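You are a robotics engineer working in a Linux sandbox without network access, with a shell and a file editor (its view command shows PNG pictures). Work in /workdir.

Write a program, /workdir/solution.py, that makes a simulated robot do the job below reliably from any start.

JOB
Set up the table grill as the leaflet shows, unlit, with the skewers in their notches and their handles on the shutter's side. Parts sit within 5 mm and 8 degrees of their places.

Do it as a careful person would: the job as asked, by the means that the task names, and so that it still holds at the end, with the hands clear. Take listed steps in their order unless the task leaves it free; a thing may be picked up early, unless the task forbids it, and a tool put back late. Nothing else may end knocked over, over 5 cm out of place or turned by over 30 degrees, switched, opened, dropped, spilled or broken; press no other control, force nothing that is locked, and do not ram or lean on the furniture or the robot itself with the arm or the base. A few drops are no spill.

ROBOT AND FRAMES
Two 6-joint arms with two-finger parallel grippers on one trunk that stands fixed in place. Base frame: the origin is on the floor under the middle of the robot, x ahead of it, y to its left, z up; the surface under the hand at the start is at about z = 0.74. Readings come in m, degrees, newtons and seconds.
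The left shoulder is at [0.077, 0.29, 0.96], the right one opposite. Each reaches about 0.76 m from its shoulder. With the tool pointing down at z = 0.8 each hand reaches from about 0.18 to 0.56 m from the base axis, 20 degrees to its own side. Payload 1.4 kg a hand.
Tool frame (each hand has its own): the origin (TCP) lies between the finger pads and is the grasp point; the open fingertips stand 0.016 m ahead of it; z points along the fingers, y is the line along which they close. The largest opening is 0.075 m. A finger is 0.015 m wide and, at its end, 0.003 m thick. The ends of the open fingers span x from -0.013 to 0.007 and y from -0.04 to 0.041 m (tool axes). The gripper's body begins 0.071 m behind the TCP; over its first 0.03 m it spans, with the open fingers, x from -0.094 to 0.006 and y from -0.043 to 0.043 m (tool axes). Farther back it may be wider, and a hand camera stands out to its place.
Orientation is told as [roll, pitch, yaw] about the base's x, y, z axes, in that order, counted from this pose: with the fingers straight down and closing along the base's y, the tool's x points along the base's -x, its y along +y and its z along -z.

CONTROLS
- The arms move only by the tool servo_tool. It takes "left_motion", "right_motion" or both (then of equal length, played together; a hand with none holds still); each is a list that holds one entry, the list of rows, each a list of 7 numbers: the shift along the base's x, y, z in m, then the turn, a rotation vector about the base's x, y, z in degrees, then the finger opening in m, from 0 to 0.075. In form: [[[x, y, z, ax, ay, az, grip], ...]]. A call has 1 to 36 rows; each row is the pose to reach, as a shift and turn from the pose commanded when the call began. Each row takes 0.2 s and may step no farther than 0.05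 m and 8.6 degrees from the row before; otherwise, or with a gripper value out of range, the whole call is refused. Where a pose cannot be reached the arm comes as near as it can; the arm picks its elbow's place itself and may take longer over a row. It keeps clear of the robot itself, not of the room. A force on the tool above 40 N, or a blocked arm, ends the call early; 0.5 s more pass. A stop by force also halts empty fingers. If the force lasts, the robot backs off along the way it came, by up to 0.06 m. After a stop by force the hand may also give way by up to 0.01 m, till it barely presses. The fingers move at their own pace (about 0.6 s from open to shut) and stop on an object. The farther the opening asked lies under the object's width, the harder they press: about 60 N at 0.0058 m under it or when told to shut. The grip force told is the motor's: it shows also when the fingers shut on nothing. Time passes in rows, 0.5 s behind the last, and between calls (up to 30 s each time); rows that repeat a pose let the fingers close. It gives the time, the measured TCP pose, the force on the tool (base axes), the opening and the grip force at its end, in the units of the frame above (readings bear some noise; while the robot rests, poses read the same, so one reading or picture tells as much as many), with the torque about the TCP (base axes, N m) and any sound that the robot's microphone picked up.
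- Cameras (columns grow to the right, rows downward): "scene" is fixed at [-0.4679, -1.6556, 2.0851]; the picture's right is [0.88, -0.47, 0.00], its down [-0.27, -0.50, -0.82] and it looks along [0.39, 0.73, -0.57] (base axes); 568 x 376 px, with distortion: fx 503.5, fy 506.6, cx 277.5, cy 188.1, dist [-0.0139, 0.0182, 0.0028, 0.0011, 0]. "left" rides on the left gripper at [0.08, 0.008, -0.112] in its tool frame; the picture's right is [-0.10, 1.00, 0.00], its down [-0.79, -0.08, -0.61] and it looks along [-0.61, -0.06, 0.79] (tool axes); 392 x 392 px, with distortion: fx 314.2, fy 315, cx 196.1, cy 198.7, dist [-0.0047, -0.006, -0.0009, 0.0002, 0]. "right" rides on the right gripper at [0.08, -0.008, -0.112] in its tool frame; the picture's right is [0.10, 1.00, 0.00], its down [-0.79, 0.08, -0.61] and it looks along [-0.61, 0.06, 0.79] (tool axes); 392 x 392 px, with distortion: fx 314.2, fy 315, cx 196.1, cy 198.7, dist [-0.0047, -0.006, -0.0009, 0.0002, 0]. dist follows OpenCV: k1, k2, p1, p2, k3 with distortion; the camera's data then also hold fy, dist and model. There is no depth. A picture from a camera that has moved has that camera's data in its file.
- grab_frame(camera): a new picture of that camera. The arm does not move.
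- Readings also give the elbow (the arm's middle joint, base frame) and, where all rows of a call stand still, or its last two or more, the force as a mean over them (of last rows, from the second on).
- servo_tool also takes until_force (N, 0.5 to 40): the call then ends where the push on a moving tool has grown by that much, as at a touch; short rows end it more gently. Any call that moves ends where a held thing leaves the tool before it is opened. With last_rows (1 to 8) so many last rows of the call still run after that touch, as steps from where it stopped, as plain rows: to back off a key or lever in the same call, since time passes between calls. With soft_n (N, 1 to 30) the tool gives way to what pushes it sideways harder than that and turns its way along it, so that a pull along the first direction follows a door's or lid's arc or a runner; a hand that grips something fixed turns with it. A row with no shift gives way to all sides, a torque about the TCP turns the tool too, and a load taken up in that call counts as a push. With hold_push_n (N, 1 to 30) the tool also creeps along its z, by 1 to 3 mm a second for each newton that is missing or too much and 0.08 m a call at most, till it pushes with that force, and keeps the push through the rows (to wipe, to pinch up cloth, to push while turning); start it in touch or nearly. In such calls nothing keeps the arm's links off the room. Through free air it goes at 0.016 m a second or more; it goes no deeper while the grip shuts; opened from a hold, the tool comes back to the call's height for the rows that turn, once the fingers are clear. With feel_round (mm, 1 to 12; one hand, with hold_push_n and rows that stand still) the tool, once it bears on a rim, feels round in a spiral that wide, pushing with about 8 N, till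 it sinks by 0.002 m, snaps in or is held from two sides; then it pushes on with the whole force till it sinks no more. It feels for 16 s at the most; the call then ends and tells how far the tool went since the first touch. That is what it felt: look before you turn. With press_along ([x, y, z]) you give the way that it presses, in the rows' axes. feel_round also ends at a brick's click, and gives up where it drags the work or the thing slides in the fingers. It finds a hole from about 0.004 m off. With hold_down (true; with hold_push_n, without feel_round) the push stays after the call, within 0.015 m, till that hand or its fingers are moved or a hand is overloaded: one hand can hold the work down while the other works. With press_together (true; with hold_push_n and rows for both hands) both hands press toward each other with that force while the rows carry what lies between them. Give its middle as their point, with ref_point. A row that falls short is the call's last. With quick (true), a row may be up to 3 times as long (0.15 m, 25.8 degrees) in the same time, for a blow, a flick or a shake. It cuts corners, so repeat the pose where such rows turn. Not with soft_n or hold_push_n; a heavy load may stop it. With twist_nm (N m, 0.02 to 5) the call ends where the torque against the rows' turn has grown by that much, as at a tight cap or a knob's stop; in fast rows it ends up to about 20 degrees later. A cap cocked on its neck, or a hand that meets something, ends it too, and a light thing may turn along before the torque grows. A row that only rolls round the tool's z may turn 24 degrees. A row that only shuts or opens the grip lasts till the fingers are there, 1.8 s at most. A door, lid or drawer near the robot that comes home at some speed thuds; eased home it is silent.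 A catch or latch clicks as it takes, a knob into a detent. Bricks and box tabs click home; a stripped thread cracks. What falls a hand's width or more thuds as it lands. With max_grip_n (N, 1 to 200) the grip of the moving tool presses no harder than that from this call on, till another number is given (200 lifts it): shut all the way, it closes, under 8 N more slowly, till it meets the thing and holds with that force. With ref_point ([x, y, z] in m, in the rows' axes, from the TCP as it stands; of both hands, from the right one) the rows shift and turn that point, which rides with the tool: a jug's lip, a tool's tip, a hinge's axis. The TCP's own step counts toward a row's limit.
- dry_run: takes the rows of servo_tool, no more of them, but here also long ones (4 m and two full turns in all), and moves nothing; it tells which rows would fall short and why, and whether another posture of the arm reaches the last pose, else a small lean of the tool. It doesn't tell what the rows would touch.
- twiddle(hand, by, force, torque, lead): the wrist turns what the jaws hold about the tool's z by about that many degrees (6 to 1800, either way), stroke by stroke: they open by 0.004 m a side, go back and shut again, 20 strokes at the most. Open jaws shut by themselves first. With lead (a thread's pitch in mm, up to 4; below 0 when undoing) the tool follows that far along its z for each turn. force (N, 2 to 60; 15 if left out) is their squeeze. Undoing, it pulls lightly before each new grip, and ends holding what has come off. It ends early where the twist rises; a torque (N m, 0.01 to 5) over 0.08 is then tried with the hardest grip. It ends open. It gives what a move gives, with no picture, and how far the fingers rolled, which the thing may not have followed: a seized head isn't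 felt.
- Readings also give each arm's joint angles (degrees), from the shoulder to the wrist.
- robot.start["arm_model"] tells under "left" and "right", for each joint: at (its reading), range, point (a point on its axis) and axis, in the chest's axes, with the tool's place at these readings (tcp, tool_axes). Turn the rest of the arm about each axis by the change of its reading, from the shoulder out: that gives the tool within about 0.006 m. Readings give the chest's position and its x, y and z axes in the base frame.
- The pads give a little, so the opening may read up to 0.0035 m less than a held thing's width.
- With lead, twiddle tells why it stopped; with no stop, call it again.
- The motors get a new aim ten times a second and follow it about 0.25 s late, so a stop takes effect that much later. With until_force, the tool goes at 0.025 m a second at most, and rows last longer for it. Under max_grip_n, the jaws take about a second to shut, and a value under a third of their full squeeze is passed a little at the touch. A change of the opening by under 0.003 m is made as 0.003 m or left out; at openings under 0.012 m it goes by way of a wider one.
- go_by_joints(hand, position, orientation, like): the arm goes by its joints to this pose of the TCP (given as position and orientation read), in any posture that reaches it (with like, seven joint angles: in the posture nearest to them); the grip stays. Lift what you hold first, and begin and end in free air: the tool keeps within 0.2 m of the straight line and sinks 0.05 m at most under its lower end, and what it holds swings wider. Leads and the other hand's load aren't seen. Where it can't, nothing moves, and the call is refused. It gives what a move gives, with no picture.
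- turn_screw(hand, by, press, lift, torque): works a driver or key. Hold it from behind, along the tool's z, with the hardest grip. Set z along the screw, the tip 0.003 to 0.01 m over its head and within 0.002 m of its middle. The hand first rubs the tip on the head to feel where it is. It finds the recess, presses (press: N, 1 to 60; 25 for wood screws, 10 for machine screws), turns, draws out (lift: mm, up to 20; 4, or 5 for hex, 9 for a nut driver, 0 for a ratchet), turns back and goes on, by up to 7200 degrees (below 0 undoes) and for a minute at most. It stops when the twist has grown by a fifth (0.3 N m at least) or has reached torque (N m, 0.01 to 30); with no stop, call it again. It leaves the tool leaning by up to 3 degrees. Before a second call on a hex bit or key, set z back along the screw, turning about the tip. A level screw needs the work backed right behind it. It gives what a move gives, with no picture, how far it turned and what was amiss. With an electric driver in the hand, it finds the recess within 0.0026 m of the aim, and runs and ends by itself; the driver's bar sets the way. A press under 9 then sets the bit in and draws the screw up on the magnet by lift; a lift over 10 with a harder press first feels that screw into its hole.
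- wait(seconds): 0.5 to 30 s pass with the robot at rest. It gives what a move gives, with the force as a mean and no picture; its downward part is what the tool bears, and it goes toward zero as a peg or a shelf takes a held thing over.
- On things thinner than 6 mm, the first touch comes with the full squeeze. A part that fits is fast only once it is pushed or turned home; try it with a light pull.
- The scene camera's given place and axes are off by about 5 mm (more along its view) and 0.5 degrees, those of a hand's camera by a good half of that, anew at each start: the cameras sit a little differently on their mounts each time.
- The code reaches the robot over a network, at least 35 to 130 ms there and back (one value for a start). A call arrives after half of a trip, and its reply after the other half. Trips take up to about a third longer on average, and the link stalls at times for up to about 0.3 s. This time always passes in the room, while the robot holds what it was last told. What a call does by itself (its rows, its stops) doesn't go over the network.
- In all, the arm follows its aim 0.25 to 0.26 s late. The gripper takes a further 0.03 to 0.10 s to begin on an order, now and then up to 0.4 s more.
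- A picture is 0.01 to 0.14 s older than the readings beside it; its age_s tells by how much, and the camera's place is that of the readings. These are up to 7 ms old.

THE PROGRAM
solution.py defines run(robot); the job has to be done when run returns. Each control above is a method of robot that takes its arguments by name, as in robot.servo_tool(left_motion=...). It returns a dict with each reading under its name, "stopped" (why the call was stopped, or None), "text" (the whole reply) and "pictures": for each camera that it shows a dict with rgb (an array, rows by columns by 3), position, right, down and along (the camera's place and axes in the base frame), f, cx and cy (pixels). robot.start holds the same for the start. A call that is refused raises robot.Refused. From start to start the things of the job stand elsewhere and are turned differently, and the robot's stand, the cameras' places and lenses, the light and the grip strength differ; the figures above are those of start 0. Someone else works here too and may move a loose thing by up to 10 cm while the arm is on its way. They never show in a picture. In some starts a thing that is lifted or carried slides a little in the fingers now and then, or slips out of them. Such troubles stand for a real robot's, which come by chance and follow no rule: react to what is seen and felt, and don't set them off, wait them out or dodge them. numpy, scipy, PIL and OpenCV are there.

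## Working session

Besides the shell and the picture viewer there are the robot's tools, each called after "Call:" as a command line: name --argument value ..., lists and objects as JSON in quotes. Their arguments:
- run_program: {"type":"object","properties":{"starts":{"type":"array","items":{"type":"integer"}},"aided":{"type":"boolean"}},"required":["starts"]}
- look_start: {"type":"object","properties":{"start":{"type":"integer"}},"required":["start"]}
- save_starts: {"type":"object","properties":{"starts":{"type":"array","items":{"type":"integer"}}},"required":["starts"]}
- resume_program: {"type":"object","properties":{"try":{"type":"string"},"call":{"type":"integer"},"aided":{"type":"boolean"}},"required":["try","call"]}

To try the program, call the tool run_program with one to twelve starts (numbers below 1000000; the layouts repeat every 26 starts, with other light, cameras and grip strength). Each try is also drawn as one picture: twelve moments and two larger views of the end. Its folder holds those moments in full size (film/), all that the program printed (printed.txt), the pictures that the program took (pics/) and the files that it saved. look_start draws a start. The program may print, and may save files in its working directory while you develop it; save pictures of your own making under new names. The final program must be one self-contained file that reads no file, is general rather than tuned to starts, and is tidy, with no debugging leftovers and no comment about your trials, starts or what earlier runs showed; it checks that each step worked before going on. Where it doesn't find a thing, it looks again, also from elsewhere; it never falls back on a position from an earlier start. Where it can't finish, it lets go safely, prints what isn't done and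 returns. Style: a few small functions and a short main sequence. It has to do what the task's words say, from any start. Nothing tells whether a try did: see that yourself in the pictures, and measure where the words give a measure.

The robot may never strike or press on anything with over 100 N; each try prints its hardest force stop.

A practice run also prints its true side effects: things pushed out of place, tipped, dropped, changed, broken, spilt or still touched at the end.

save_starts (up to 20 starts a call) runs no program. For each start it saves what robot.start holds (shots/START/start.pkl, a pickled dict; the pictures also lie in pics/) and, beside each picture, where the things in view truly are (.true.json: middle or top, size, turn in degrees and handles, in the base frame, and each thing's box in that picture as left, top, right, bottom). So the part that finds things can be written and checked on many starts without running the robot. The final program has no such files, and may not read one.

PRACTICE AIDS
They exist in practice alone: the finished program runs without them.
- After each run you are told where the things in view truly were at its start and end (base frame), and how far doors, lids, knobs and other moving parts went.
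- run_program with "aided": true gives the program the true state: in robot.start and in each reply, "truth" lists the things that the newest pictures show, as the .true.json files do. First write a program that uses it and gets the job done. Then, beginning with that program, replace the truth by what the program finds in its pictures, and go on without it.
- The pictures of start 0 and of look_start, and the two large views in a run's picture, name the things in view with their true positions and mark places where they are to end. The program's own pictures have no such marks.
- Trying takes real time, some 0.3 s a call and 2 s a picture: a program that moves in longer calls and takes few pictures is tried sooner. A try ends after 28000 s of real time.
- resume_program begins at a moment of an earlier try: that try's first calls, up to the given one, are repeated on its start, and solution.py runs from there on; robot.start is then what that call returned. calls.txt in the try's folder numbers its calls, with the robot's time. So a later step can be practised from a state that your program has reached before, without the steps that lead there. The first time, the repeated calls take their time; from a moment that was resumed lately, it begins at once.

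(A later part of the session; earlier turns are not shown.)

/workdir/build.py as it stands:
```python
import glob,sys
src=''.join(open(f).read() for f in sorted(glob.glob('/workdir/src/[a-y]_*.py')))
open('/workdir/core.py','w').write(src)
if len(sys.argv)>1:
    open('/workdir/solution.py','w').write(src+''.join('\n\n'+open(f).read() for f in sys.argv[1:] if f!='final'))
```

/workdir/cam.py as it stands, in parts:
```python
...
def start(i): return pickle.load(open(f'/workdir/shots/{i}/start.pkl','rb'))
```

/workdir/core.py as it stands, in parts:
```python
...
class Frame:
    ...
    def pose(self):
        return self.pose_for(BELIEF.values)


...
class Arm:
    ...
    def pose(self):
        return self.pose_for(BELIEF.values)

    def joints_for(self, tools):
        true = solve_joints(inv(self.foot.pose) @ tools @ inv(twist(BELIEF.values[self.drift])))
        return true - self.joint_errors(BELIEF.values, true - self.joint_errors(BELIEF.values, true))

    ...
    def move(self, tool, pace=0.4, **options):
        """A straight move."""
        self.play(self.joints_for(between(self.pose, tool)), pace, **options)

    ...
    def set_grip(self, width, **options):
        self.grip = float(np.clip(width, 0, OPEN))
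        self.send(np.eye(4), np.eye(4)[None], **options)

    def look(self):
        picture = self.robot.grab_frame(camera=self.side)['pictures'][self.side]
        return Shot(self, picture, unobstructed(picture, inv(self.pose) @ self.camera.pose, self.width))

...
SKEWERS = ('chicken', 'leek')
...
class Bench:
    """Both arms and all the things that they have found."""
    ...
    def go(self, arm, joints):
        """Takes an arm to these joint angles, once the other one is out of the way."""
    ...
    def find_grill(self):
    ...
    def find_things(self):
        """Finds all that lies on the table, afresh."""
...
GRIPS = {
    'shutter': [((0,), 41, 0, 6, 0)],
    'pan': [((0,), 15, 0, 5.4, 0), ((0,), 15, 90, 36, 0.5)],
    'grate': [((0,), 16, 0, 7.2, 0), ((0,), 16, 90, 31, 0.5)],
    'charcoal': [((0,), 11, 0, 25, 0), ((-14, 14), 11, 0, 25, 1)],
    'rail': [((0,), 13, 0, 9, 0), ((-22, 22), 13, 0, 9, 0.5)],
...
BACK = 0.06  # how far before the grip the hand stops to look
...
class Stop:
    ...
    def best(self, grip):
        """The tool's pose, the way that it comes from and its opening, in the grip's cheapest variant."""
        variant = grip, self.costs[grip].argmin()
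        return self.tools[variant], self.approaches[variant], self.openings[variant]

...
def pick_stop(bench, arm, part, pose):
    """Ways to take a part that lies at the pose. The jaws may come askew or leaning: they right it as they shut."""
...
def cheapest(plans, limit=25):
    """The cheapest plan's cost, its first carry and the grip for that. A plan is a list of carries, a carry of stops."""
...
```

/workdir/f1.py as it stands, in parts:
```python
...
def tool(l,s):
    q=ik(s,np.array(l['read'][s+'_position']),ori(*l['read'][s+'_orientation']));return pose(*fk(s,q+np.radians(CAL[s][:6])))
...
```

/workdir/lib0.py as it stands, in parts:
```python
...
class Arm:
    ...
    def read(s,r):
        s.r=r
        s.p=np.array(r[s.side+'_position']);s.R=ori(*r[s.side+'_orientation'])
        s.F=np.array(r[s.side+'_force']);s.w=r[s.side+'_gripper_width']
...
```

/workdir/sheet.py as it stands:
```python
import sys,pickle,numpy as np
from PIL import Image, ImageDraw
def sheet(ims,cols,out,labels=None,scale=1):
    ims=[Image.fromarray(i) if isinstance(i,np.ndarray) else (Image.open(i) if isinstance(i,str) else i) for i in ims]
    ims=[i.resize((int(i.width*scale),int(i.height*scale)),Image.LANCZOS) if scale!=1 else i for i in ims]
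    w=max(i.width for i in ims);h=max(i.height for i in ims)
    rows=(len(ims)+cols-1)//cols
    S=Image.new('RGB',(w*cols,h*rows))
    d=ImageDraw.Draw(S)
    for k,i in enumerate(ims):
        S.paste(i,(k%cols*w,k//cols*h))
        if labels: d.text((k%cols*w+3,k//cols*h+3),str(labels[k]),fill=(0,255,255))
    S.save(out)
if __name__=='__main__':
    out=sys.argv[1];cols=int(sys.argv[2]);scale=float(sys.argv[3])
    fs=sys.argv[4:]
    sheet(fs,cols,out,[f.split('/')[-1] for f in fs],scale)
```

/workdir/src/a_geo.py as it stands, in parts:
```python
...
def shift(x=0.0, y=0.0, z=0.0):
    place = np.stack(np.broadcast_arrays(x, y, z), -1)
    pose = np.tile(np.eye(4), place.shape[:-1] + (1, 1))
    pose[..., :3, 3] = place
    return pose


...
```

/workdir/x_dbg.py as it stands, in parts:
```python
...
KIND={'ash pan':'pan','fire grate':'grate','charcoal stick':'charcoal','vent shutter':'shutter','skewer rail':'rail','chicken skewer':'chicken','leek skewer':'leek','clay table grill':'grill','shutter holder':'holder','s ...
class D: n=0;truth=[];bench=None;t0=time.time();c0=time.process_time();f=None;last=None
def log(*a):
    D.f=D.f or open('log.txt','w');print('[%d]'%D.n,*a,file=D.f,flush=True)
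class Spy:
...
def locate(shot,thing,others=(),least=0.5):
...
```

```bash
cd /workdir; cat > ov.py <<'E'
import sys,glob,os
from sheet import sheet
run=glob.glob('/workdir/runs/%03d_start%s'%(int(sys.argv[1]),sys.argv[2]))[0]
scale=float(os.environ.get('S',0.55));fs=[];lb=[]
for a in sys.argv[3:]:
    raw=a.endswith('r');a=a.rstrip('r');lo,hi=(a.split('-')*2)[:2]
    for n in range(int(lo),int(hi)+1):
        f=glob.glob('%s/ov/%03d.jpg'%(run,n)) if not raw else []
        f=f or glob.glob('%s/pics/%03d_[lr]*.png'%(run,n))
        if f:fs.append(f[0]);lb.append(n)
from PIL import Image
s=int(784*scale)
sheet([Image.open(f).resize((s,s),Image.LANCZOS) for f in fs],min(len(fs),max(1,1600//s)),'/workdir/view/a.png',lb)
E
S=0.5 python ov.py 12 0 36-112; sed -n 80,135p runs/012_start0/log.txt | cut -c1-130
```

```text
[80]   move miss(base) [0.3 0.8 1.1] rot [ 0.1 -0.2  0.1] F [-5.8 -4.3 -2.3]
[81]   move miss(base) [-0.8 -0.6 -2.2] rot [-0.3  0.2  0.3] F [ 4.1  2.7 -0.4]
[82]   move miss(base) [-0.8  0.5  9.3] rot [-0.3 -0.2  0.2] F [ 1.7  0.2 10.5]
[84]   grip 11.6 -> 11.5
[85]   move miss(base) [ 1.7  1.  -7.3] rot [ 0.8 -0.  -0.5] F [-5.7 -4.2 -1.7]
[86]   loc r pan 0.56 356 moved (-1.3 0.2 3.3|-1.7 3.0 0.7) vs truth [  2.7  -0.1 -10.3]
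[86] PLACED pan (-0.7 0.1 2.3|-1.7 2.8 0.7)
[86] CHECKPOINT (2, 'grate') cpu 22 wall 187
[86]   cheapest 0.4 0.7s
[87]   grip 23.0 -> 23.2
[89]   go l [-68.   65.7  37.5  62.7  -3.5 -14. ] miss [ 0.1  1.  -2.7  1.8  0.  -0.2] 0.2s
[90]   loc l grate 0.91 728 moved (3.6 6.7 1.0|-0.2 -0.0 0.8) vs truth [ 4.2  0.8 -0.1]
[91]   move miss(base) [-1.3  0.9 -0.8] rot [-0.2  0.4 -0.1] F [-3.2  7.5  1.2]
[92]   loc l grate 0.91 645 moved (0.0 -0.4 0.0|-0.1 -0.1 -0.1) vs truth [ 4.1  0.7 -0.1]
[93]   move miss(base) [ 0.4 -0.1 -0.8] rot [-0.2 -0.4 -0.4] F [-3.   6.4  0.5]
[94]   grip 0.0 -> 7.7
[95]   move miss(base) [-1.8  4.3 -6.2] rot [-0.2  0.8 -0. ] F [ 2.8 -5.5 -4.7]
[96]   loc l grate 0.92 598 moved (-0.6 -0.1 1.0|-0.1 0.1 -0.1) vs truth [4.1 0.2 3.1]
[96]   cheapest 0.0 0.1s
[97]   go l [-29.3  45.8  62.1  65.4  13.   59. ] miss [ 0.2  1.  -2.2  1.8  0.7 -0.3] 1.6s
[98]   loc l grate 0.91 598 moved (-0.0 -0.0 -0.0|0.0 0.0 0.0) vs truth [1.7 0.1 1.6]
[99]   move miss(base) [-1.  -1.1 -0.2] rot [ 0.4 -0.2 -0.2] F [ 4.3 -2.  -2.2]
[100]   move miss(base) [ 0.1 -0.2 -0.6] rot [0.2 0.1 0.4] F [ 0.  -0.8 -3.9]
[101]   move miss(base) [ 0.2  0.2 -0.6] rot [-0.2 -0.2  0.4] F [ 2.  -0.5 -4.4]
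[102]   move miss(base) [ 1.3 -0.7  2.4] rot [-0.5  0.   0.1] F [-2.1  2.1 -3.7]
[103]   loc l grate 0.92 601 moved (0.0 -0.0 -0.0|0.0 -0.0 0.0) vs truth [1.1 0.4 0.3]
[104]   move miss(base) [-0.  -0.2  1.3] rot [-0.4  0.1  0.1] F [ 1.1 -0.6 -2.5]
[105]   move miss(base) [-0.2  0.2 -0.6] rot [ 0.1 -0.  -0.2] F [-3.9  2.  -4. ]
[106]   move miss(base) [-0.2  0.2 -0.6] rot [ 0.1 -0.  -0.2] F [-3.9  1.8 -5. ]
[107]   move miss(base) [ 0.1 -0.5 -0.3] rot [ 0.  -0.   0.1] F [-3.2  1.6 -3.9]
[108]   move miss(base) [-1.5  0.4  9.2] rot [ 0.3 -0.3 -0. ] F [ 1.5 -0.1 13.9]
[110]   grip 13.7 -> 13.6
[111]   move miss(base) [  2.8  -1.8 -11.6] rot [-0.4  0.1  0.2] F [ 0.6 -0.2 -2.2]
[112]   loc l grate 0.91 649 moved (1.9 -0.8 10.5|0.4 -2.3 0.2) vs truth [ 1.  -1.  -3.3]
[112] PLACED grate (1.4 -0.6 8.7|0.4 -2.3 0.2)
[112] CHECKPOINT (3, 'grate') cpu 26 wall 247
[112]   cheapest 0.0 0.1s
[113]   grip 23.0 -> 23.6
[115]   go r [  9.5  27.7 107.   44.1  -1.4 102.7] miss [-0.3 -0.3  0.6 -0.4 -0.3 -0.3] 0.2s
[116]   loc r grate 0.82 713 moved (0.5 2.7 0.5|0.0 0.0 1.6) vs truth [ 0.9 -0.9 -0. ]
[117]   move miss(base) [0.4 0.7 1.5] rot [0.  0.2 0.4] F [ 0.2 -0.5  1.7]
[118]   loc r grate 0.82 637 moved (-0.6 0.2 -0.4|0.0 0.1 0.0) vs truth [ 1. -1. -0.]
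[119]   move miss(base) [ 0.   0.1 -0.4] rot [-0.1 -0.2  0.2] F [-1.9 -1.6  1.5]
[120]   grip 0.0 -> 7.7
[121]   move miss(base) [-1.1 -1.4 -4.1] rot [ 0.4 -0.4  0.1] F [ 0.  -0.6 -5.2]
[122]   loc r grate 0.91 604 moved (-0.3 -0.0 0.6|0.1 0.2 -0.1) vs truth [ 1.7 -1.2  1.7]
[122]   cheapest 0.0 0.1s
[124]   go r [ 36.5  62.7  31.5  84.5  -1.1 -53.5] miss [ 0.1  2.5 -4.6  1.7 -0.4  0.2] 5.7s
[125]   loc r grate 0.84 604 moved (-0.0 -0.0 -0.1|0.0 -0.0 0.0) vs truth [1.1 2.4 1.2]
[126]   move miss(base) [-3.3 -1.4  0.7] rot [-1.   0.6 -0.1] F [ 6.8  5.4 -3. ]
[127]   move miss(base) [1.4 1.3 3.2] rot [ 0.1 -0.2 -0. ] F [-5.3 -3.4 -5. ]
[128]   move miss(base) [-1.6 -1.4 -3.5] rot [-0.5  0.2 -0. ] F [ 5.7  5.5 -3.4]
[129]   move miss(base) [0.7 0.3 0.2] rot [ 0.2 -0.2 -0. ] F [ 7.3  4.4 -2.5]
[130]   loc r grate 0.85 604 moved (-0.0 -0.0 -0.0|0.0 0.0 0.0) vs truth [2.  1.2 0.3]
[131]   move miss(base) [1.3 0.6 2.3] rot [ 0.4 -0.2 -0.1] F [-6.4 -4.3 -4.6]
[132]   move miss(base) [-0.  -0.7 -0. ] rot [-0.2  0.2 -0. ] F [ 2.2  1.1 -2.4]
```

View /workdir/view/a.png

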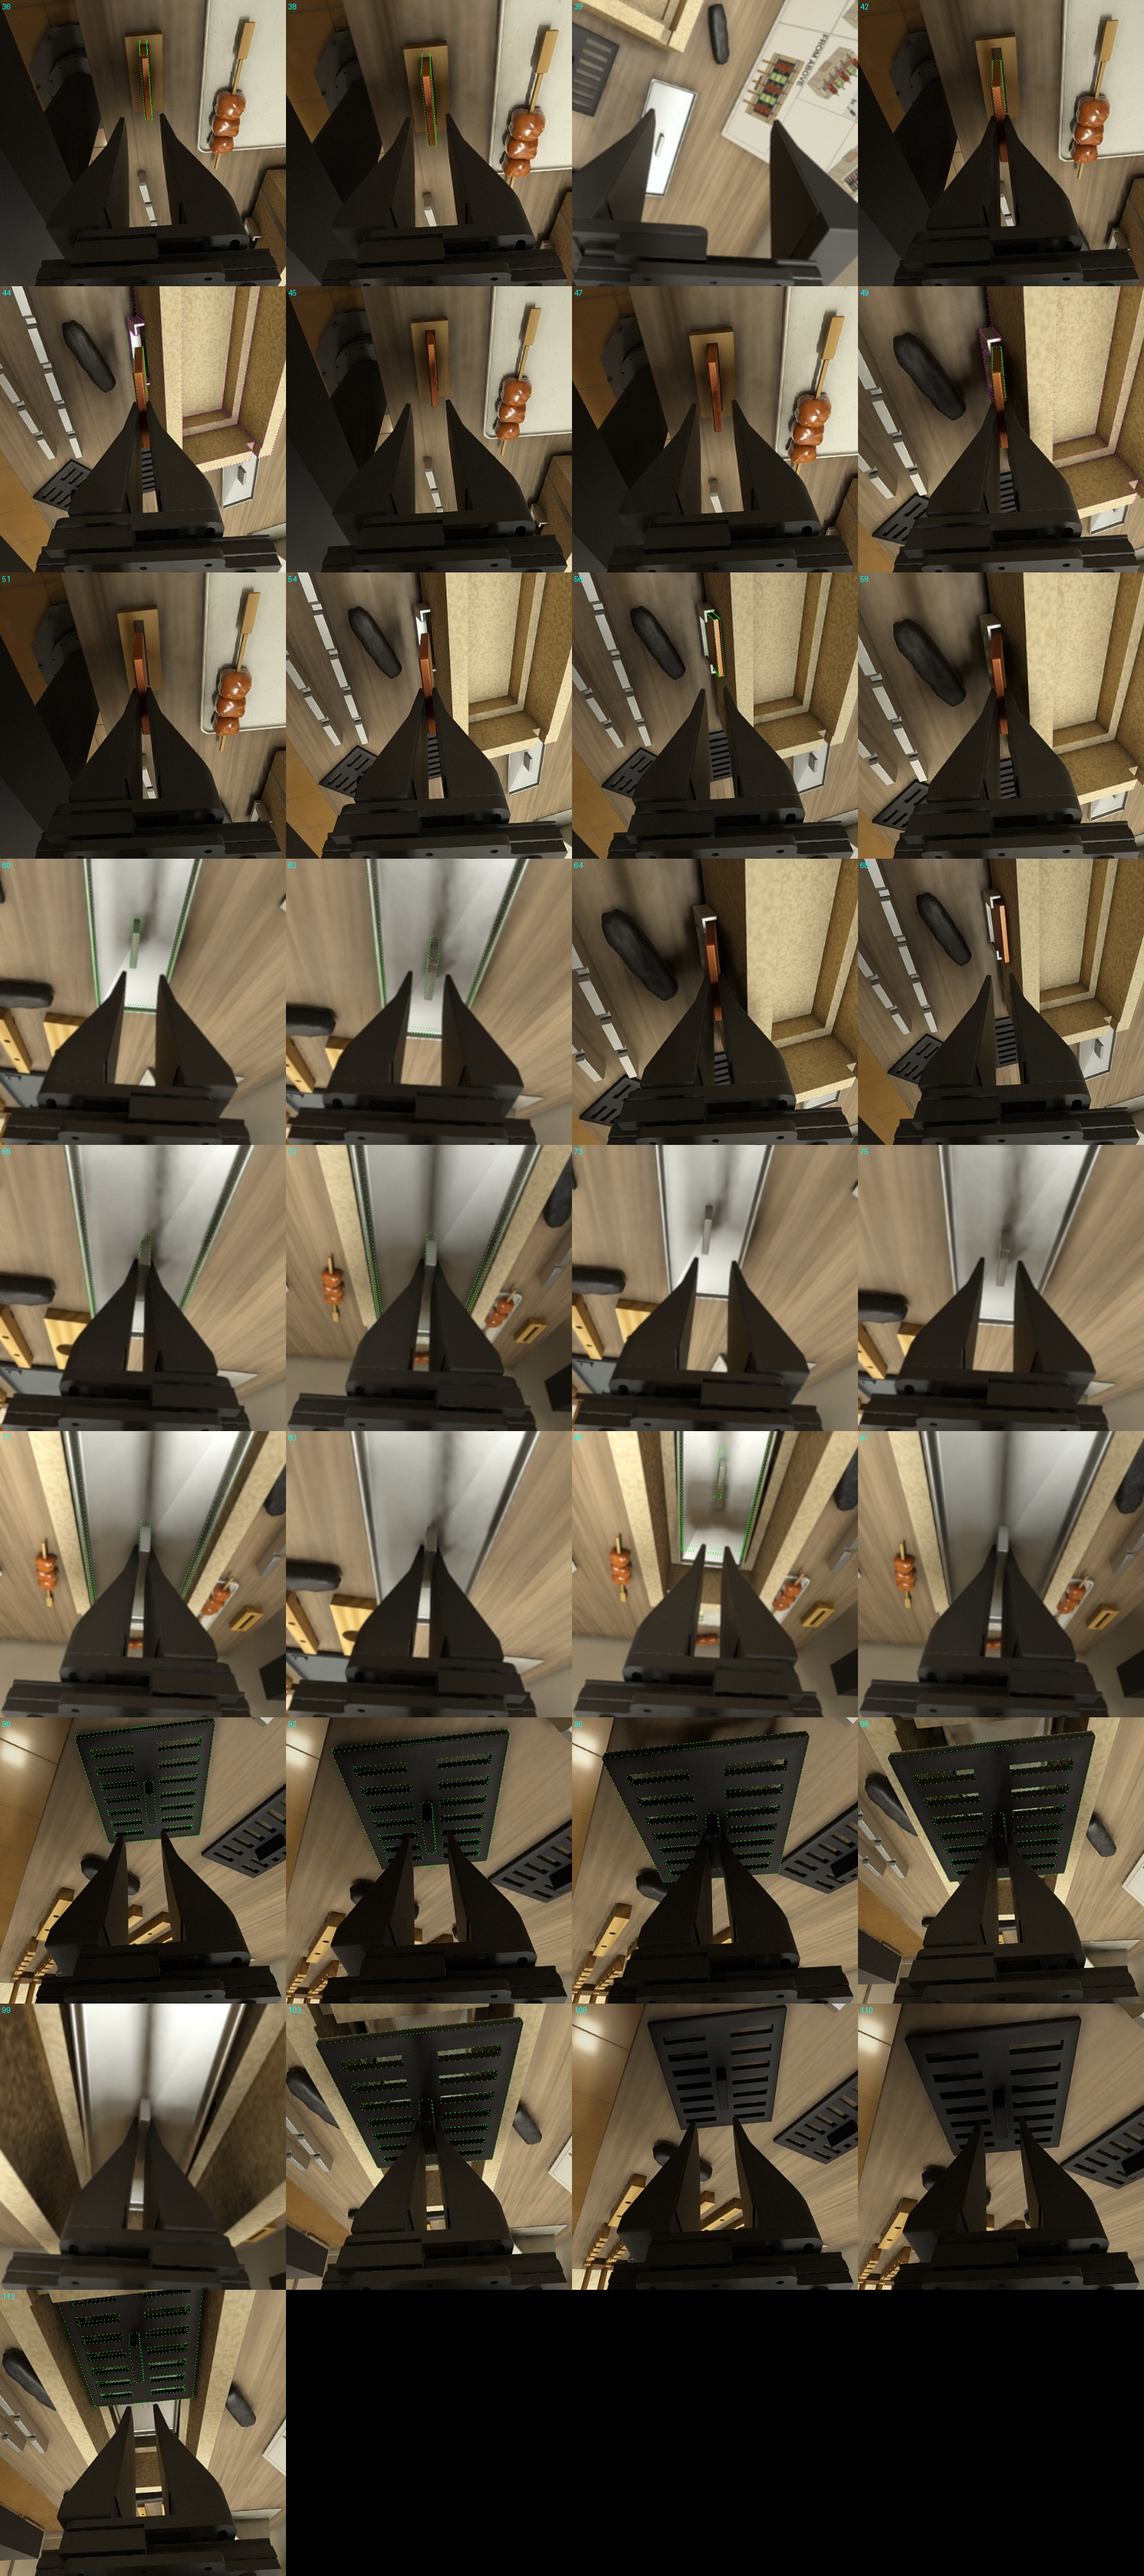

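```bash
cd /workdir; sed -i "s/        f=f or glob.glob.*/        f=f if not raw else glob.glob('%s\/pics\/%03d_[lr]*.png'%(run,n))/" ov.py; grep -B4 -E "FAILED" runs/012_start0/log.txt | cut -c1-130; grep -B6 -E "FAILED" runs/012_start2/log.txt | cut -c1-130; python - <<'E'
from sheet import sheet
import glob,re
fs=[]
for r in('012_start0','012_start2'):
    for n in re.findall(r'\[(\d+)\] FAILED',open(f'runs/{r}/log.txt').read()):fs+=glob.glob(f'runs/{r}/ov/{int(n):03d}.jpg')
fs+=['runs/012_start0/ov/086.jpg']+sorted(glob.glob('runs/012_start2/ov/*.jpg'))[-1:]
sheet(fs,3,'view/a.png',fs,0.65)
E
```

```text
[192]   go r [  3.2  -1.5 147.4  18.7  14.6  25.3] miss [-0.  -0.1 -0.1  0.4 -0.3 -0.4] 0.1s
[193]   loc r charcoal 0.53 59 moved (3.8 -1.5 0.5|-0.0 -0.0 -1.9) vs truth [ 2.3 -4.3  0.4]
[194]   move miss(base) [ 0.  -0.3  1.7] rot [-0.  -0.4  0.5] F [-0.4  0.1  1.6]
[195]   loc r charcoal 0.33 57 moved (0.0 0.0 0.0|0.0 -0.0 0.0) vs truth [ 2.3 -4.3  0.4]
[195] FAILED charcoal the charcoal is not where it was
--
[195]   cheapest 1.8 1.1s
[196]   grip 41.0 -> 41.5
[197]   go r [ -9.5  13.2 129.7  36.1  -1.5   7.7] miss [ 0.  -0.1  0.  -0.2  0.   0.2] 0.1s
[198]   loc r charcoal 0.36 64 moved (0.0 0.0 0.0|0.0 -0.0 -0.0) vs truth [ 2.3 -4.3  0.4]
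[198] FAILED charcoal the charcoal is not where it was
[89]   cheapest 0.1 0.1s
[90]   grip 23.0 -> 23.5
[92]   go l [-64.9  59.7  48.3  60.7   1.5   0.5] miss [ 0.   0.4 -1.4  0.9  0.3 -0.5] 0.2s
[93]   loc l grate 0.89 695 moved (-2.2 3.8 0.1|-0.3 0.2 -0.3) vs truth [10.1 18.8 -0.2]
[94]   move miss(base) [-1.1  0.7 -0. ] rot [-0.   0.  -0.1] F [-2.7  5.1  0.5]
[95]   loc l grate 0.27 644 moved (0.0 -0.0 0.0|-0.0 0.0 0.0) vs truth [27.1 39.8 -0.2]
[95] FAILED grate the grate is not where it was
[95] CHECKPOINT (3, 'grate') cpu 25 wall 209
[95]   cheapest 0.1 0.3s
[96]   grip 23.0 -> 23.5
[97]   go l [-64.3  59.2  49.2  60.4   1.9   1.3] miss [ 0.1  1.3 -1.5  0.6  0.   0. ] 0.1s
[98]   loc l grate 0.29 726 moved (0.0 -0.0 0.0|-0.0 0.0 -0.0) vs truth [27.1 39.8 -0.2]
[98] FAILED grate the grate is not where it was
--
[139]   move miss(base) [-0.9  0.3 -1.3] rot [-0.  0.  0.] F [ 0.7 -0.1 -2.3]
[140]   loc r charcoal 0.76 37 moved (-1.1 0.2 1.4|-0.3 -0.5 -0.3) vs truth [15.5 16.8  1. ]
[140]   cheapest 0.3 0.1s
[141] STOPPED stopped in row 4 (right hand): the held thing left the tool; the commanded pose is now the measured one
[141] TEXT stopped in row 4 (right hand): the held thing left the tool; the commanded pose is now the measured one
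[141] TROUBLE in go : the right arm was stopped on its way: stopped in row 4 (right hand): the held thing left the tool; the comma
[141] FAILED charcoal the right arm was stopped on its way: stopped in row 4 (right hand): the held thing left the tool; the comma
```

View /workdir/view/a.png

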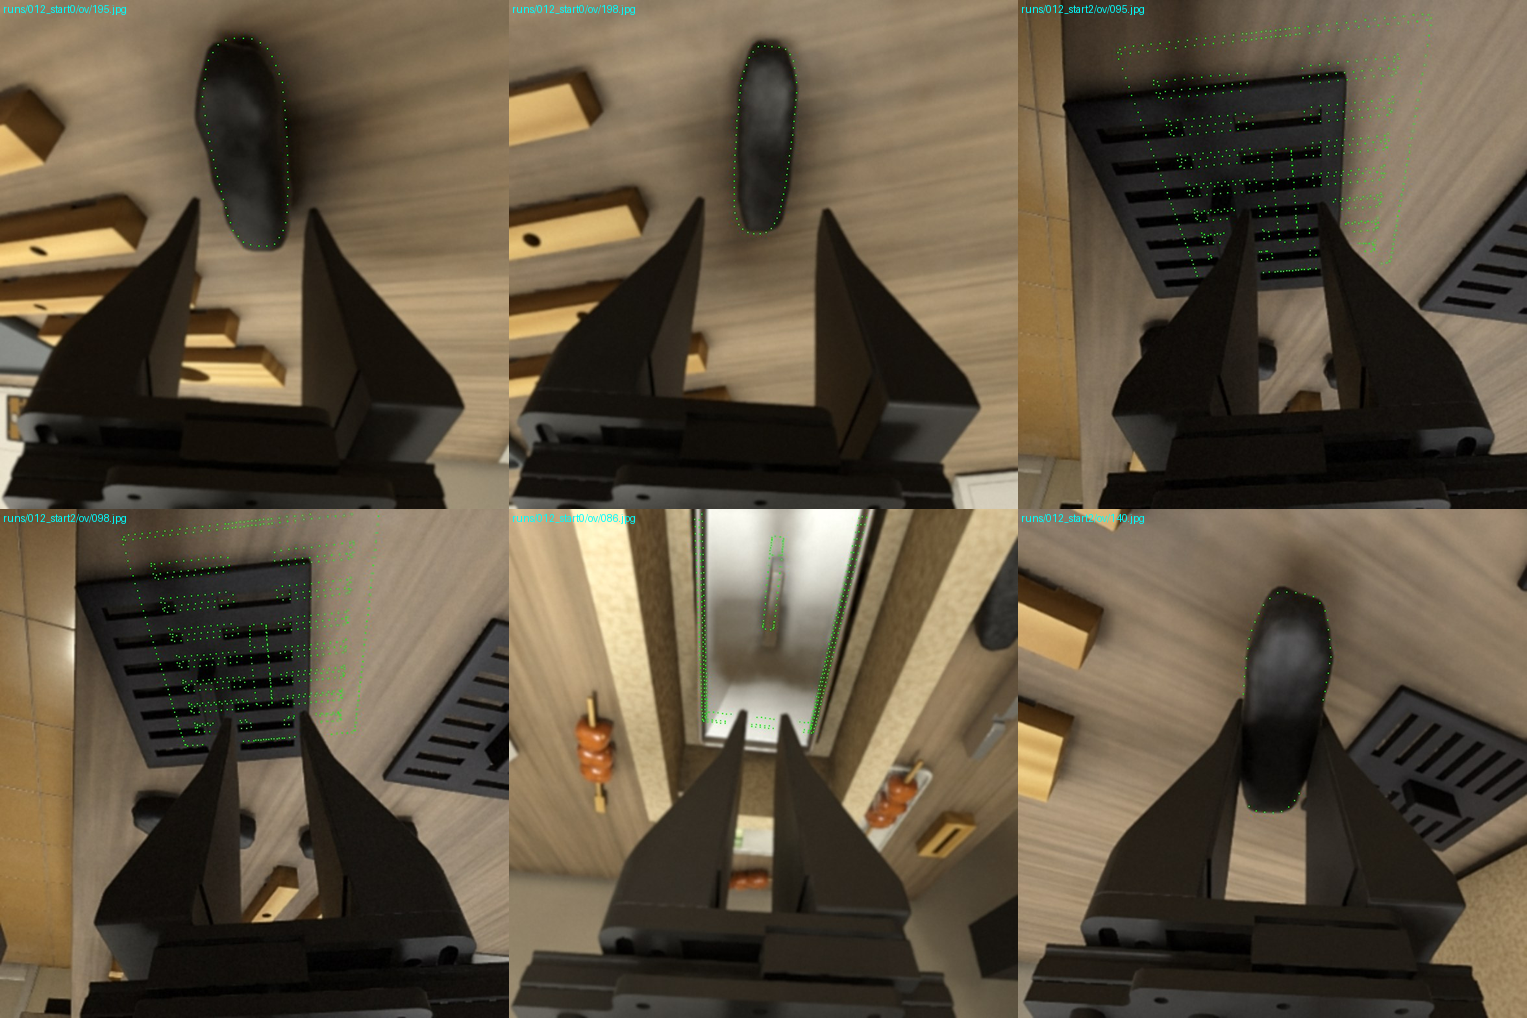

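```bash
cd /workdir; grep -E " loc |PLACED" runs/012_start2/log.txt | cut -c1-110 | head -60;  grep -E " grip " runs/012_start0/log.txt | grep "grip 0.0" | tr '\n' ' '
```

```text
[3]   loc l grill 0.89 1124 moved (61.5 -4.3 4.5|0.5 -2.0 -2.0) vs truth [ 7.3 39.8  3. ]
[5]   loc l grill 0.94 1023 moved (1.0 1.9 4.9|0.5 0.0 -0.0) vs truth [ 9.3 38.9  3. ]
[7]   loc l grill 0.92 972 moved (0.8 2.2 3.1|0.3 0.1 0.2) vs truth [ 9.3 37.7  3. ]
[9]   loc l grill 0.91 1045 moved (1.4 -2.0 0.2|-0.2 -0.0 -0.2) vs truth [10.  37.6  3. ]
[13]   loc l grill 0.93 581 moved (0.6 -1.1 0.6|-0.1 0.0 -0.1) vs truth 
[15]   loc l grill 0.88 570 moved (0.3 -0.9 -0.5|-0.2 0.1 -0.2) vs truth [10.1 37.7  3. ]
[23]   loc l grill 0.95 409 moved (-1.7 0.6 -0.4|0.1 0.2 0.0) vs truth [10.3 37.7  3. ]
[25]   loc l grill 0.92 629 moved (-1.5 -2.0 -0.3|-0.3 0.0 0.3) vs truth [10.1 37.8  3. ]
[28]   loc r grill 0.92 1002 moved (26.8 -14.9 1.9|-0.5 1.4 -3.8) vs truth [ 3.2 27.1  3. ]
[38]   loc l shutter 0.86 156 moved (0.5 -0.5 0.3|-0.1 0.1 -0.2) vs truth [-7.2 22.5  0.6]
[40]   loc l shutter 0.95 155 moved (0.0 -0.2 0.0|-0.0 0.1 -0.0) vs truth [-7.3 22.6  0.6]
[47]   loc l shutter 0.96 75 moved (1.6 -0.3 -0.6|-0.5 -1.2 -0.2) vs truth [-7.8 23.6  0.1]
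[49]   loc l shutter 0.95 89 moved (-0.2 0.2 0.5|0.2 -0.2 -0.1) vs truth [ 2.8 19.8  0.3]
[49]   loc l grill 0.96 415 moved (1.3 -0.5 -0.4|-0.0 -0.1 -0.1) vs truth [ 3.  27.2  3. ]
[54]   loc l shutter 0.82 89 moved (0.0 0.0 -0.2|0.0 -0.2 -0.0) vs truth [ 4.  23.8  0.5]
[54]   loc l grill 0.90 323 moved (-0.9 0.8 0.3|0.1 -0.0 0.2) vs truth [ 3.1 27.2  3. ]
[63]   loc l shutter 0.73 121 moved (-0.2 0.1 -0.4|-0.5 1.5 -0.4) vs truth [ 3.7 22.5 -0.3]
[63] PLACED shutter (-0.2 0.1 -0.4|-0.5 1.5 -0.4)
[67]   loc r pan 0.87 592 moved (-3.5 1.1 -1.6|1.3 0.9 2.6) vs truth [12.3 21.2 -0.1]
[69]   loc r pan 0.72 448 moved (-2.0 1.2 -0.2|-0.2 0.2 -0.2) vs truth [10.5 23.1 -0.2]
[73]   loc r pan 0.85 349 moved (-0.2 -1.3 -0.6|-0.7 0.2 -0.7) vs truth [12.3 22.1 -0.3]
[75]   loc r pan 0.83 349 moved (0.0 0.1 0.0|0.0 0.0 -0.0) vs truth [ 1.2 21.6  0.5]
[80]   loc r pan 0.79 349 moved (-0.0 0.0 0.0|0.0 -0.0 0.0) vs truth [ 1.2 22.  -0.2]
[89]   loc r pan 0.93 330 moved (-7.4 0.1 12.7|1.0 7.6 0.0) vs truth [ 0.5 20.6 -6.5]
[89] PLACED pan (-1.2 -0.5 6.1|0.5 6.9 0.0)
[93]   loc l grate 0.89 695 moved (-2.2 3.8 0.1|-0.3 0.2 -0.3) vs truth [10.1 18.8 -0.2]
[95]   loc l grate 0.27 644 moved (0.0 -0.0 0.0|-0.0 0.0 0.0) vs truth [27.1 39.8 -0.2]
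[98]   loc l grate 0.29 726 moved (0.0 -0.0 0.0|-0.0 0.0 -0.0) vs truth [27.1 39.8 -0.2]
[101]   loc l charcoal 0.81 64 moved (1.7 -2.9 0.1|-0.0 0.0 -3.2) vs truth [ 3.9 19.1  0.4]
[103]   loc l charcoal 0.71 63 moved (-0.2 -0.4 -0.2|0.0 0.0 -0.0) vs truth [ 3.7 19.2  0.4]
[111]   loc l charcoal 0.62 38 moved (1.3 0.6 0.6|-0.4 1.5 -0.8) vs truth [ 3.9 19.4  0.1]
[113]   loc l charcoal 0.61 38 moved (-0.2 0.1 0.3|-0.1 0.3 -0.0) vs truth [-0.1 27.   0.5]
[113]   loc l grill 0.92 338 moved (-0.0 0.4 0.3|0.0 -0.0 0.0) vs truth [ 1.7 26.2  3. ]
[118]   loc l charcoal 0.58 38 moved (-0.0 -0.0 0.0|0.0 -0.0 -0.0) vs truth [-0.1 28.1  0.3]
[118]   loc l grill 0.88 211 moved (-0.4 0.2 0.2|-0.0 0.1 -0.0) vs truth [ 1.7 26.2  3. ]
[127]   loc l charcoal 0.72 63 moved (-0.6 -0.1 -2.0|0.4 0.6 -2.3) vs truth [-0.1 36.9  7.1]
[127] PLACED charcoal (-0.6 -0.1 -1.8|0.4 0.6 -2.3)
[131]   loc r charcoal 0.92 60 moved (4.7 0.3 1.7|-0.1 -0.2 3.2) vs truth [16.2 17.6  0.3]
[133]   loc r charcoal 0.80 60 moved (-0.8 0.1 0.5|-0.0 -0.0 -0.1) vs truth [16.1 17.6  0.3]
[140]   loc r charcoal 0.76 37 moved (-1.1 0.2 1.4|-0.3 -0.5 -0.3) vs truth [15.5 16.8  1. ]
[40]   grip 0.0 -> 5.3 [67]   grip 0.0 -> 5.6 [94]   grip 0.0 -> 7.7 [120]   grip 0.0 -> 7.7 [147]   grip 0.0 -> 23.2 [172]   grip 0.0 -> 23.2 [208]   grip 0.0 -> 9.0 [234]   grip 0.0 -> 9.0 [260]   grip 0.0 -> 5.3 [284]   grip 0.0 -> 5.0 [310]   grip 0.0 -> 5.3 [337]   grip 0.0 -> 4.7 [363]   grip 0.0 -> 5.0 
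```

```bash
cd /workdir; S=0.5 python ov.py 12 0 204-226 254-302; sed -n '/CHECKPOINT (10/,/CHECKPOINT (11/p' runs/012_start0/log.txt | cut -c1-110
```

```text
[252] CHECKPOINT (10, 'chicken') cpu 59 wall 565
[252]   cheapest 0.0 0.1s
[253]   grip 25.0 -> 24.8
[254]   go l [ -8.4  14.9 125.8  40.8  -0.3  84.2] miss [-0.1  0.2 -0.3 -0.  -0.9 -0.8] 0.3s
[255]   loc l chicken 0.82 221 moved (1.1 -4.4 -0.4|-0.1 0.1 -0.8) vs truth [0.9 1.8 0.5]
[256]   move miss(base) [-0.6  0.9  0.1] rot [0.  0.  0.5] F [-0.7  0.   1.9]
[257]   loc l chicken 0.81 176 moved (0.2 -0.5 -0.1|-0.1 -0.1 -0.1) vs truth [0.9 1.8 0.5]
[258]   move miss(base) [-0.5 -1.  -1.1] rot [ 0.  -0.1  0.4] F [ 0.7  0.4 -0.1]
[259]   move miss(base) [ 0.4 -0.6 -0.4] rot [ 0.1 -0.1  0.1] F [-0.7 -0.4  0. ]
[260]   grip 0.0 -> 5.3
[261]   move miss(base) [-0.9 -0.2 -1.2] rot [0.1 0.  0.1] F [-0.5  0.5 -2. ]
[262]   loc l chicken 0.64 30 moved (0.4 0.2 -0.5|-0.3 -0.8 1.3) vs truth [ 1.3  0.9 -0.7]
[262]   cheapest 0.0 0.1s
[263]   go l [-27.9  37.5  75.6  68.6   0.  -27.3] miss [ 0.  -0.1 -0.3  0.3 -0.3  0.3] 4.5s
[264]   loc l chicken 0.68 29 moved (-0.2 -0.0 -0.2|-0.1 0.1 -0.1) vs truth [ 1.7  1.8 -1.4]
[264]   loc l grill 0.92 344 moved (0.8 -1.7 -0.4|-0.1 -0.1 -0.1) vs truth [2.7 2.5 3. ]
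[265]   move miss(base) [-0.2  0.5  1.5] rot [0.1 0.1 0.1] F [-0.2  0.2 -0.4]
[266]   move miss(base) [-0.7  0.3 -1.3] rot [-0.1  0.3 -0.2] F [-4.6  2.5 -0.2]
[267]   move miss(base) [ 0.  -0.6 -0.9] rot [-0.  -0.  -0.1] F [ 1.5 -1.3 -0.9]
[268]   move miss(base) [ 0.2 -0.3 -0.7] rot [-0.  -0.  -0.1] F [-0.3  0.8 -1.5]
[269]   loc l chicken 0.67 29 moved (0.5 -0.1 -0.4|-0.1 -0.3 -0.0) vs truth [ 3.4  2.3 -1.1]
[269]   loc l grill 0.92 279 moved (0.2 -0.0 0.4|0.1 -0.0 -0.1) vs truth [2.7 2.5 3. ]
[270]   move miss(base) [ 0.5  0.2 -0.5] rot [ 0.1 -0.1 -0.3] F [-1.4  0.  -0.9]
[271]   move miss(base) [-0.2 -0.4  0.4] rot [-0.  -0.1  0. ] F [-0.6  0.4 -2.7]
[272]   move miss(base) [-0.2 -0.4  0.4] rot [-0.  -0.1  0. ] F [-1.   1.6 -0.8]
[273]   move miss(base) [ 0.1 -0.1  3.2] rot [ 0.1 -0.2  0. ] F [-0.3 -0.1  2.2]
[275]   grip 11.0 -> 10.9
[276]   move miss(base) [-0.4 -0.7 -2.8] rot [-0.1  0.1  0.1] F [ 0.3  1.1 -1.6]
[277]   loc l chicken 0.67 122 moved (0.4 2.4 -0.3|-2.0 -1.5 3.1) vs truth [ 3.9  2.2 -0.7]
[277] PLACED chicken (0.4 2.2 -0.3|-2.0 -1.5 3.0)
[277] CHECKPOINT (11, 'leek') cpu 66 wall 620
```

View /workdir/view/a.png

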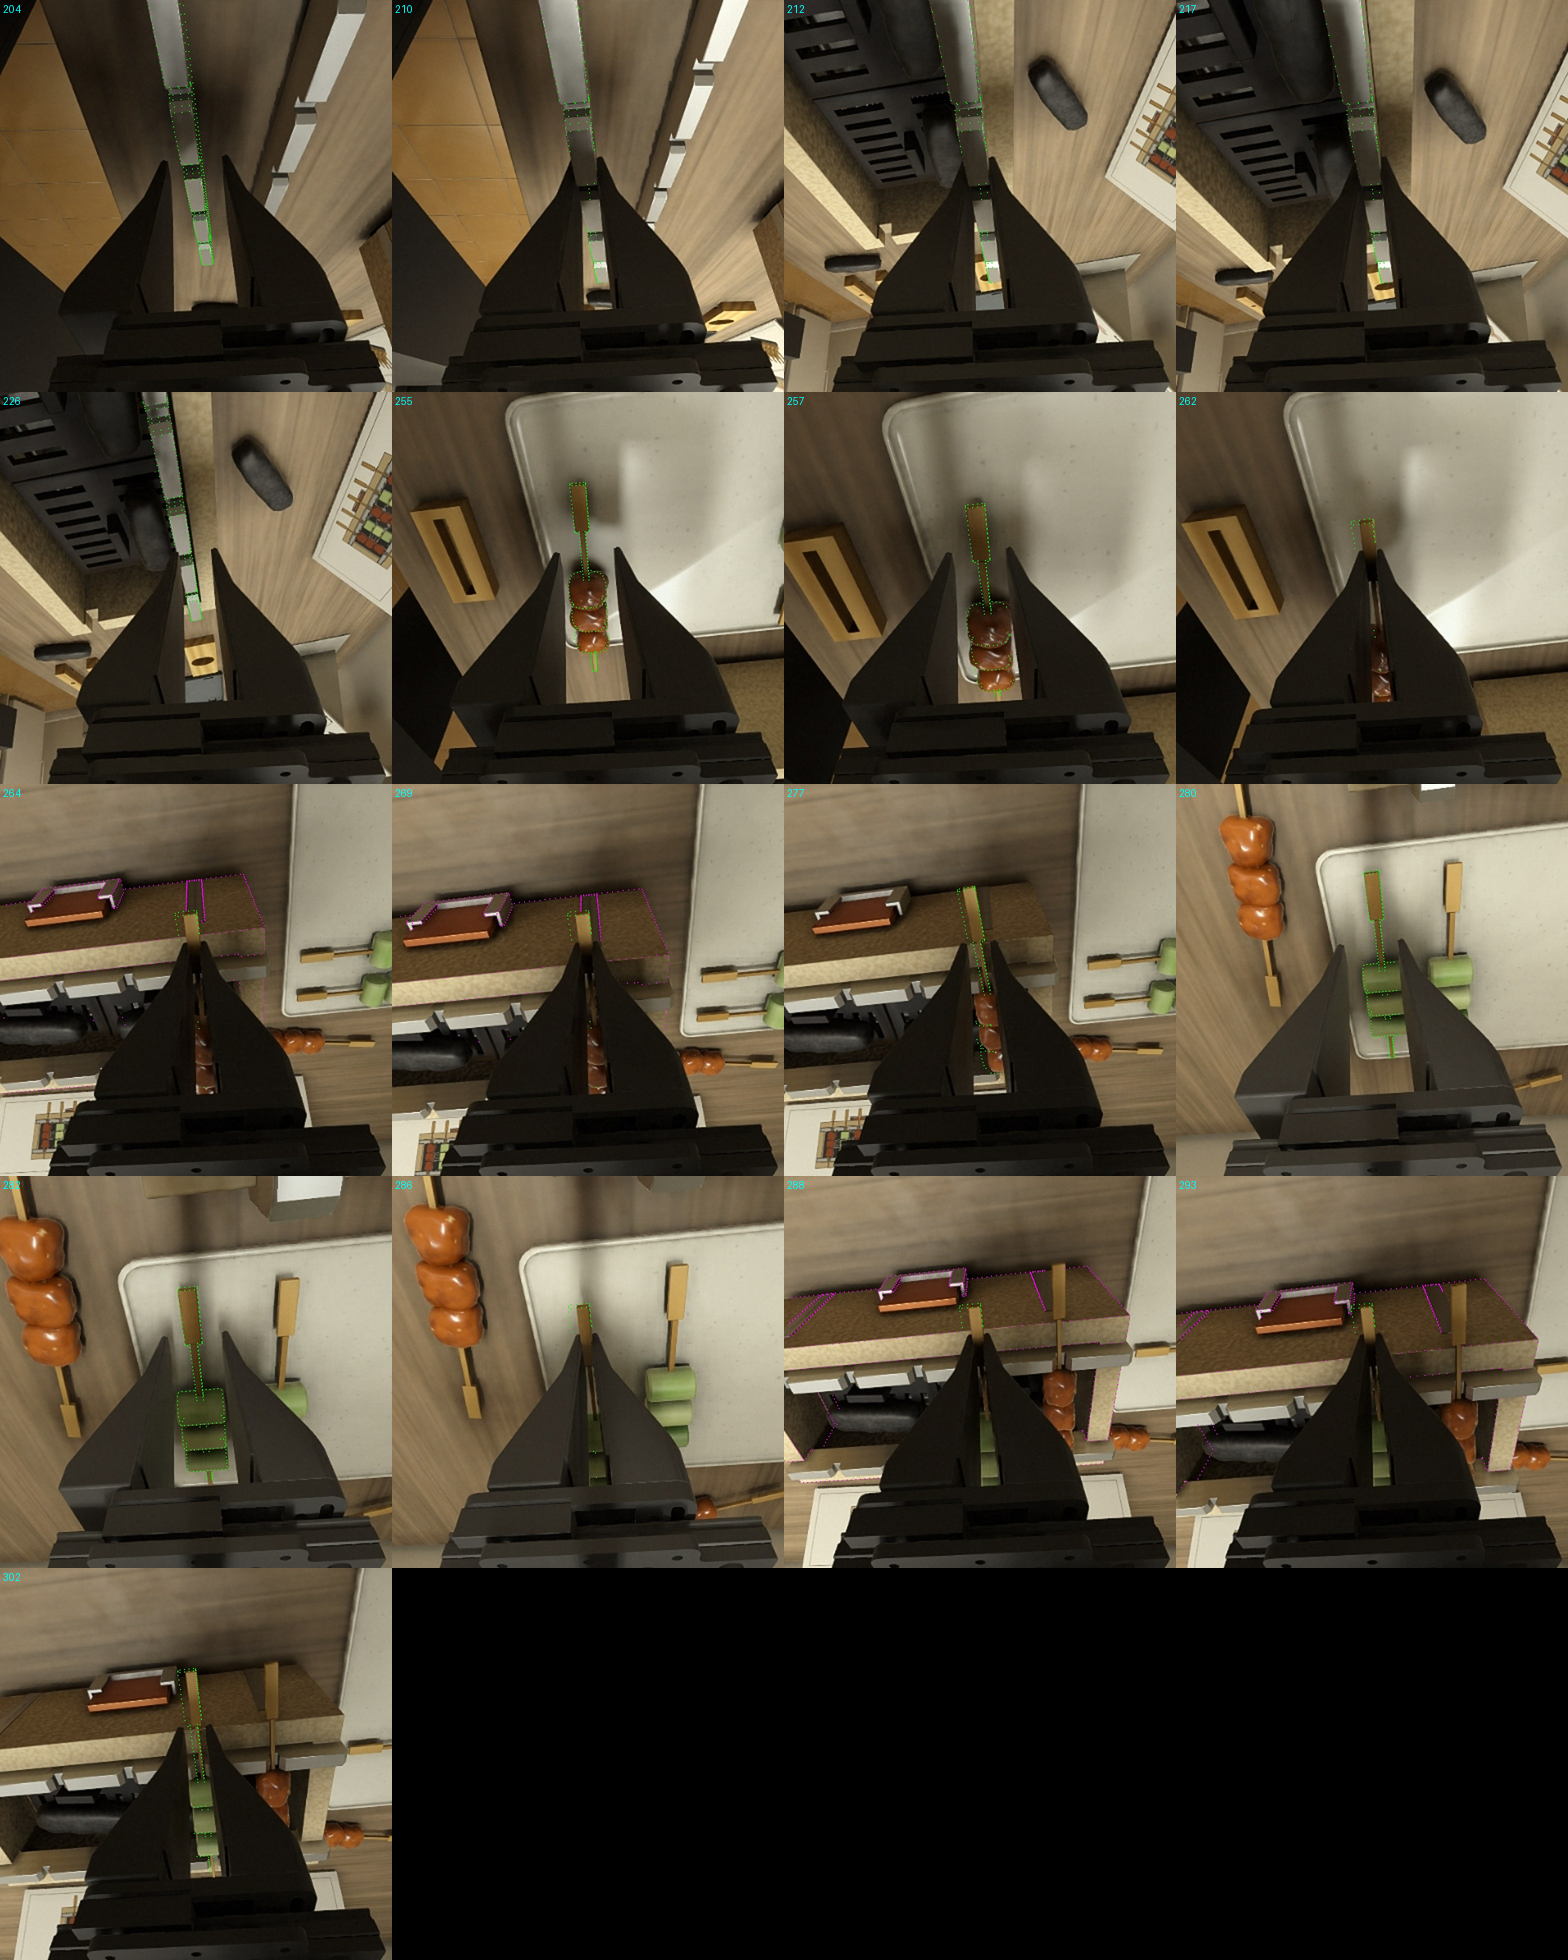

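```bash
cd /workdir; cat > x_main.py <<'E'
def run(robot):
    first=robot.start['left_position'][0]
    robot=Spy(robot)
    bench=Bench(robot)
    bench.find_grill();bench.find_things()
    mode=0 if abs(first-0.3056)<2e-4 else 1
    GRIPS['chicken']=GRIPS['leek']=[[((-79,), 10.5, 0, 9, 0)],[((0,), 11.5, 0, 27, 0)]][mode]
    for part,F in zip([t for t in bench.things if t.kind in SKEWERS],[[4,6,9,14,25],[3,5,8,12,20]][mode]):
        try:
            _,(pick,),grip=cheapest([[(pick_stop(bench,a,part,part.pose),)] for a in bench.arms])
            arm=pick.arm;tool,_,opening=pick.best(grip);grasp=inv(pick.pose)@tool
            arm.set_grip(opening,max_grip_n=F)
            bench.go(arm,arm.joints_for(tool@shift(z=-BACK)))
            for back in(0.02,0):
                bench.locate(arm.look(),part);arm.move(part.pose@grasp@shift(z=-back))
            arm.set_grip(0,max_grip_n=F);w=arm.width;gf=D.last[arm.side+'_gripper_force'];T=arm.pose
            arm.move(shift(z=0.05)@T);arm.move(shift(0,0.05,0.05)@T,0.7);arm.move(shift(z=0.05)@T,0.7)
            bench.locate(arm.look(),part,0.99)
            tr=[t for t in D.truth if KIND.get(t['name']) in SKEWERS];tr=max(tr,key=lambda t:t['centre'][2])
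            print(mode,part.kind,F,'width %.1f %.1f force %.1f'%(w*1000,arm.width*1000,gf),tr['foot_top_z'],'tool z %.3f'%arm.pose[2,3],D.n)
            arm.move(shift(z=0.002)@T);arm.set_grip(opening);arm.move(shift(z=0.05)@T);bench.locate(arm.look(),part)
        except Exception:traceback.print_exc(file=sys.stdout)
E
python build.py x_dbg.py x_main.py
```

```text
(no output)
```

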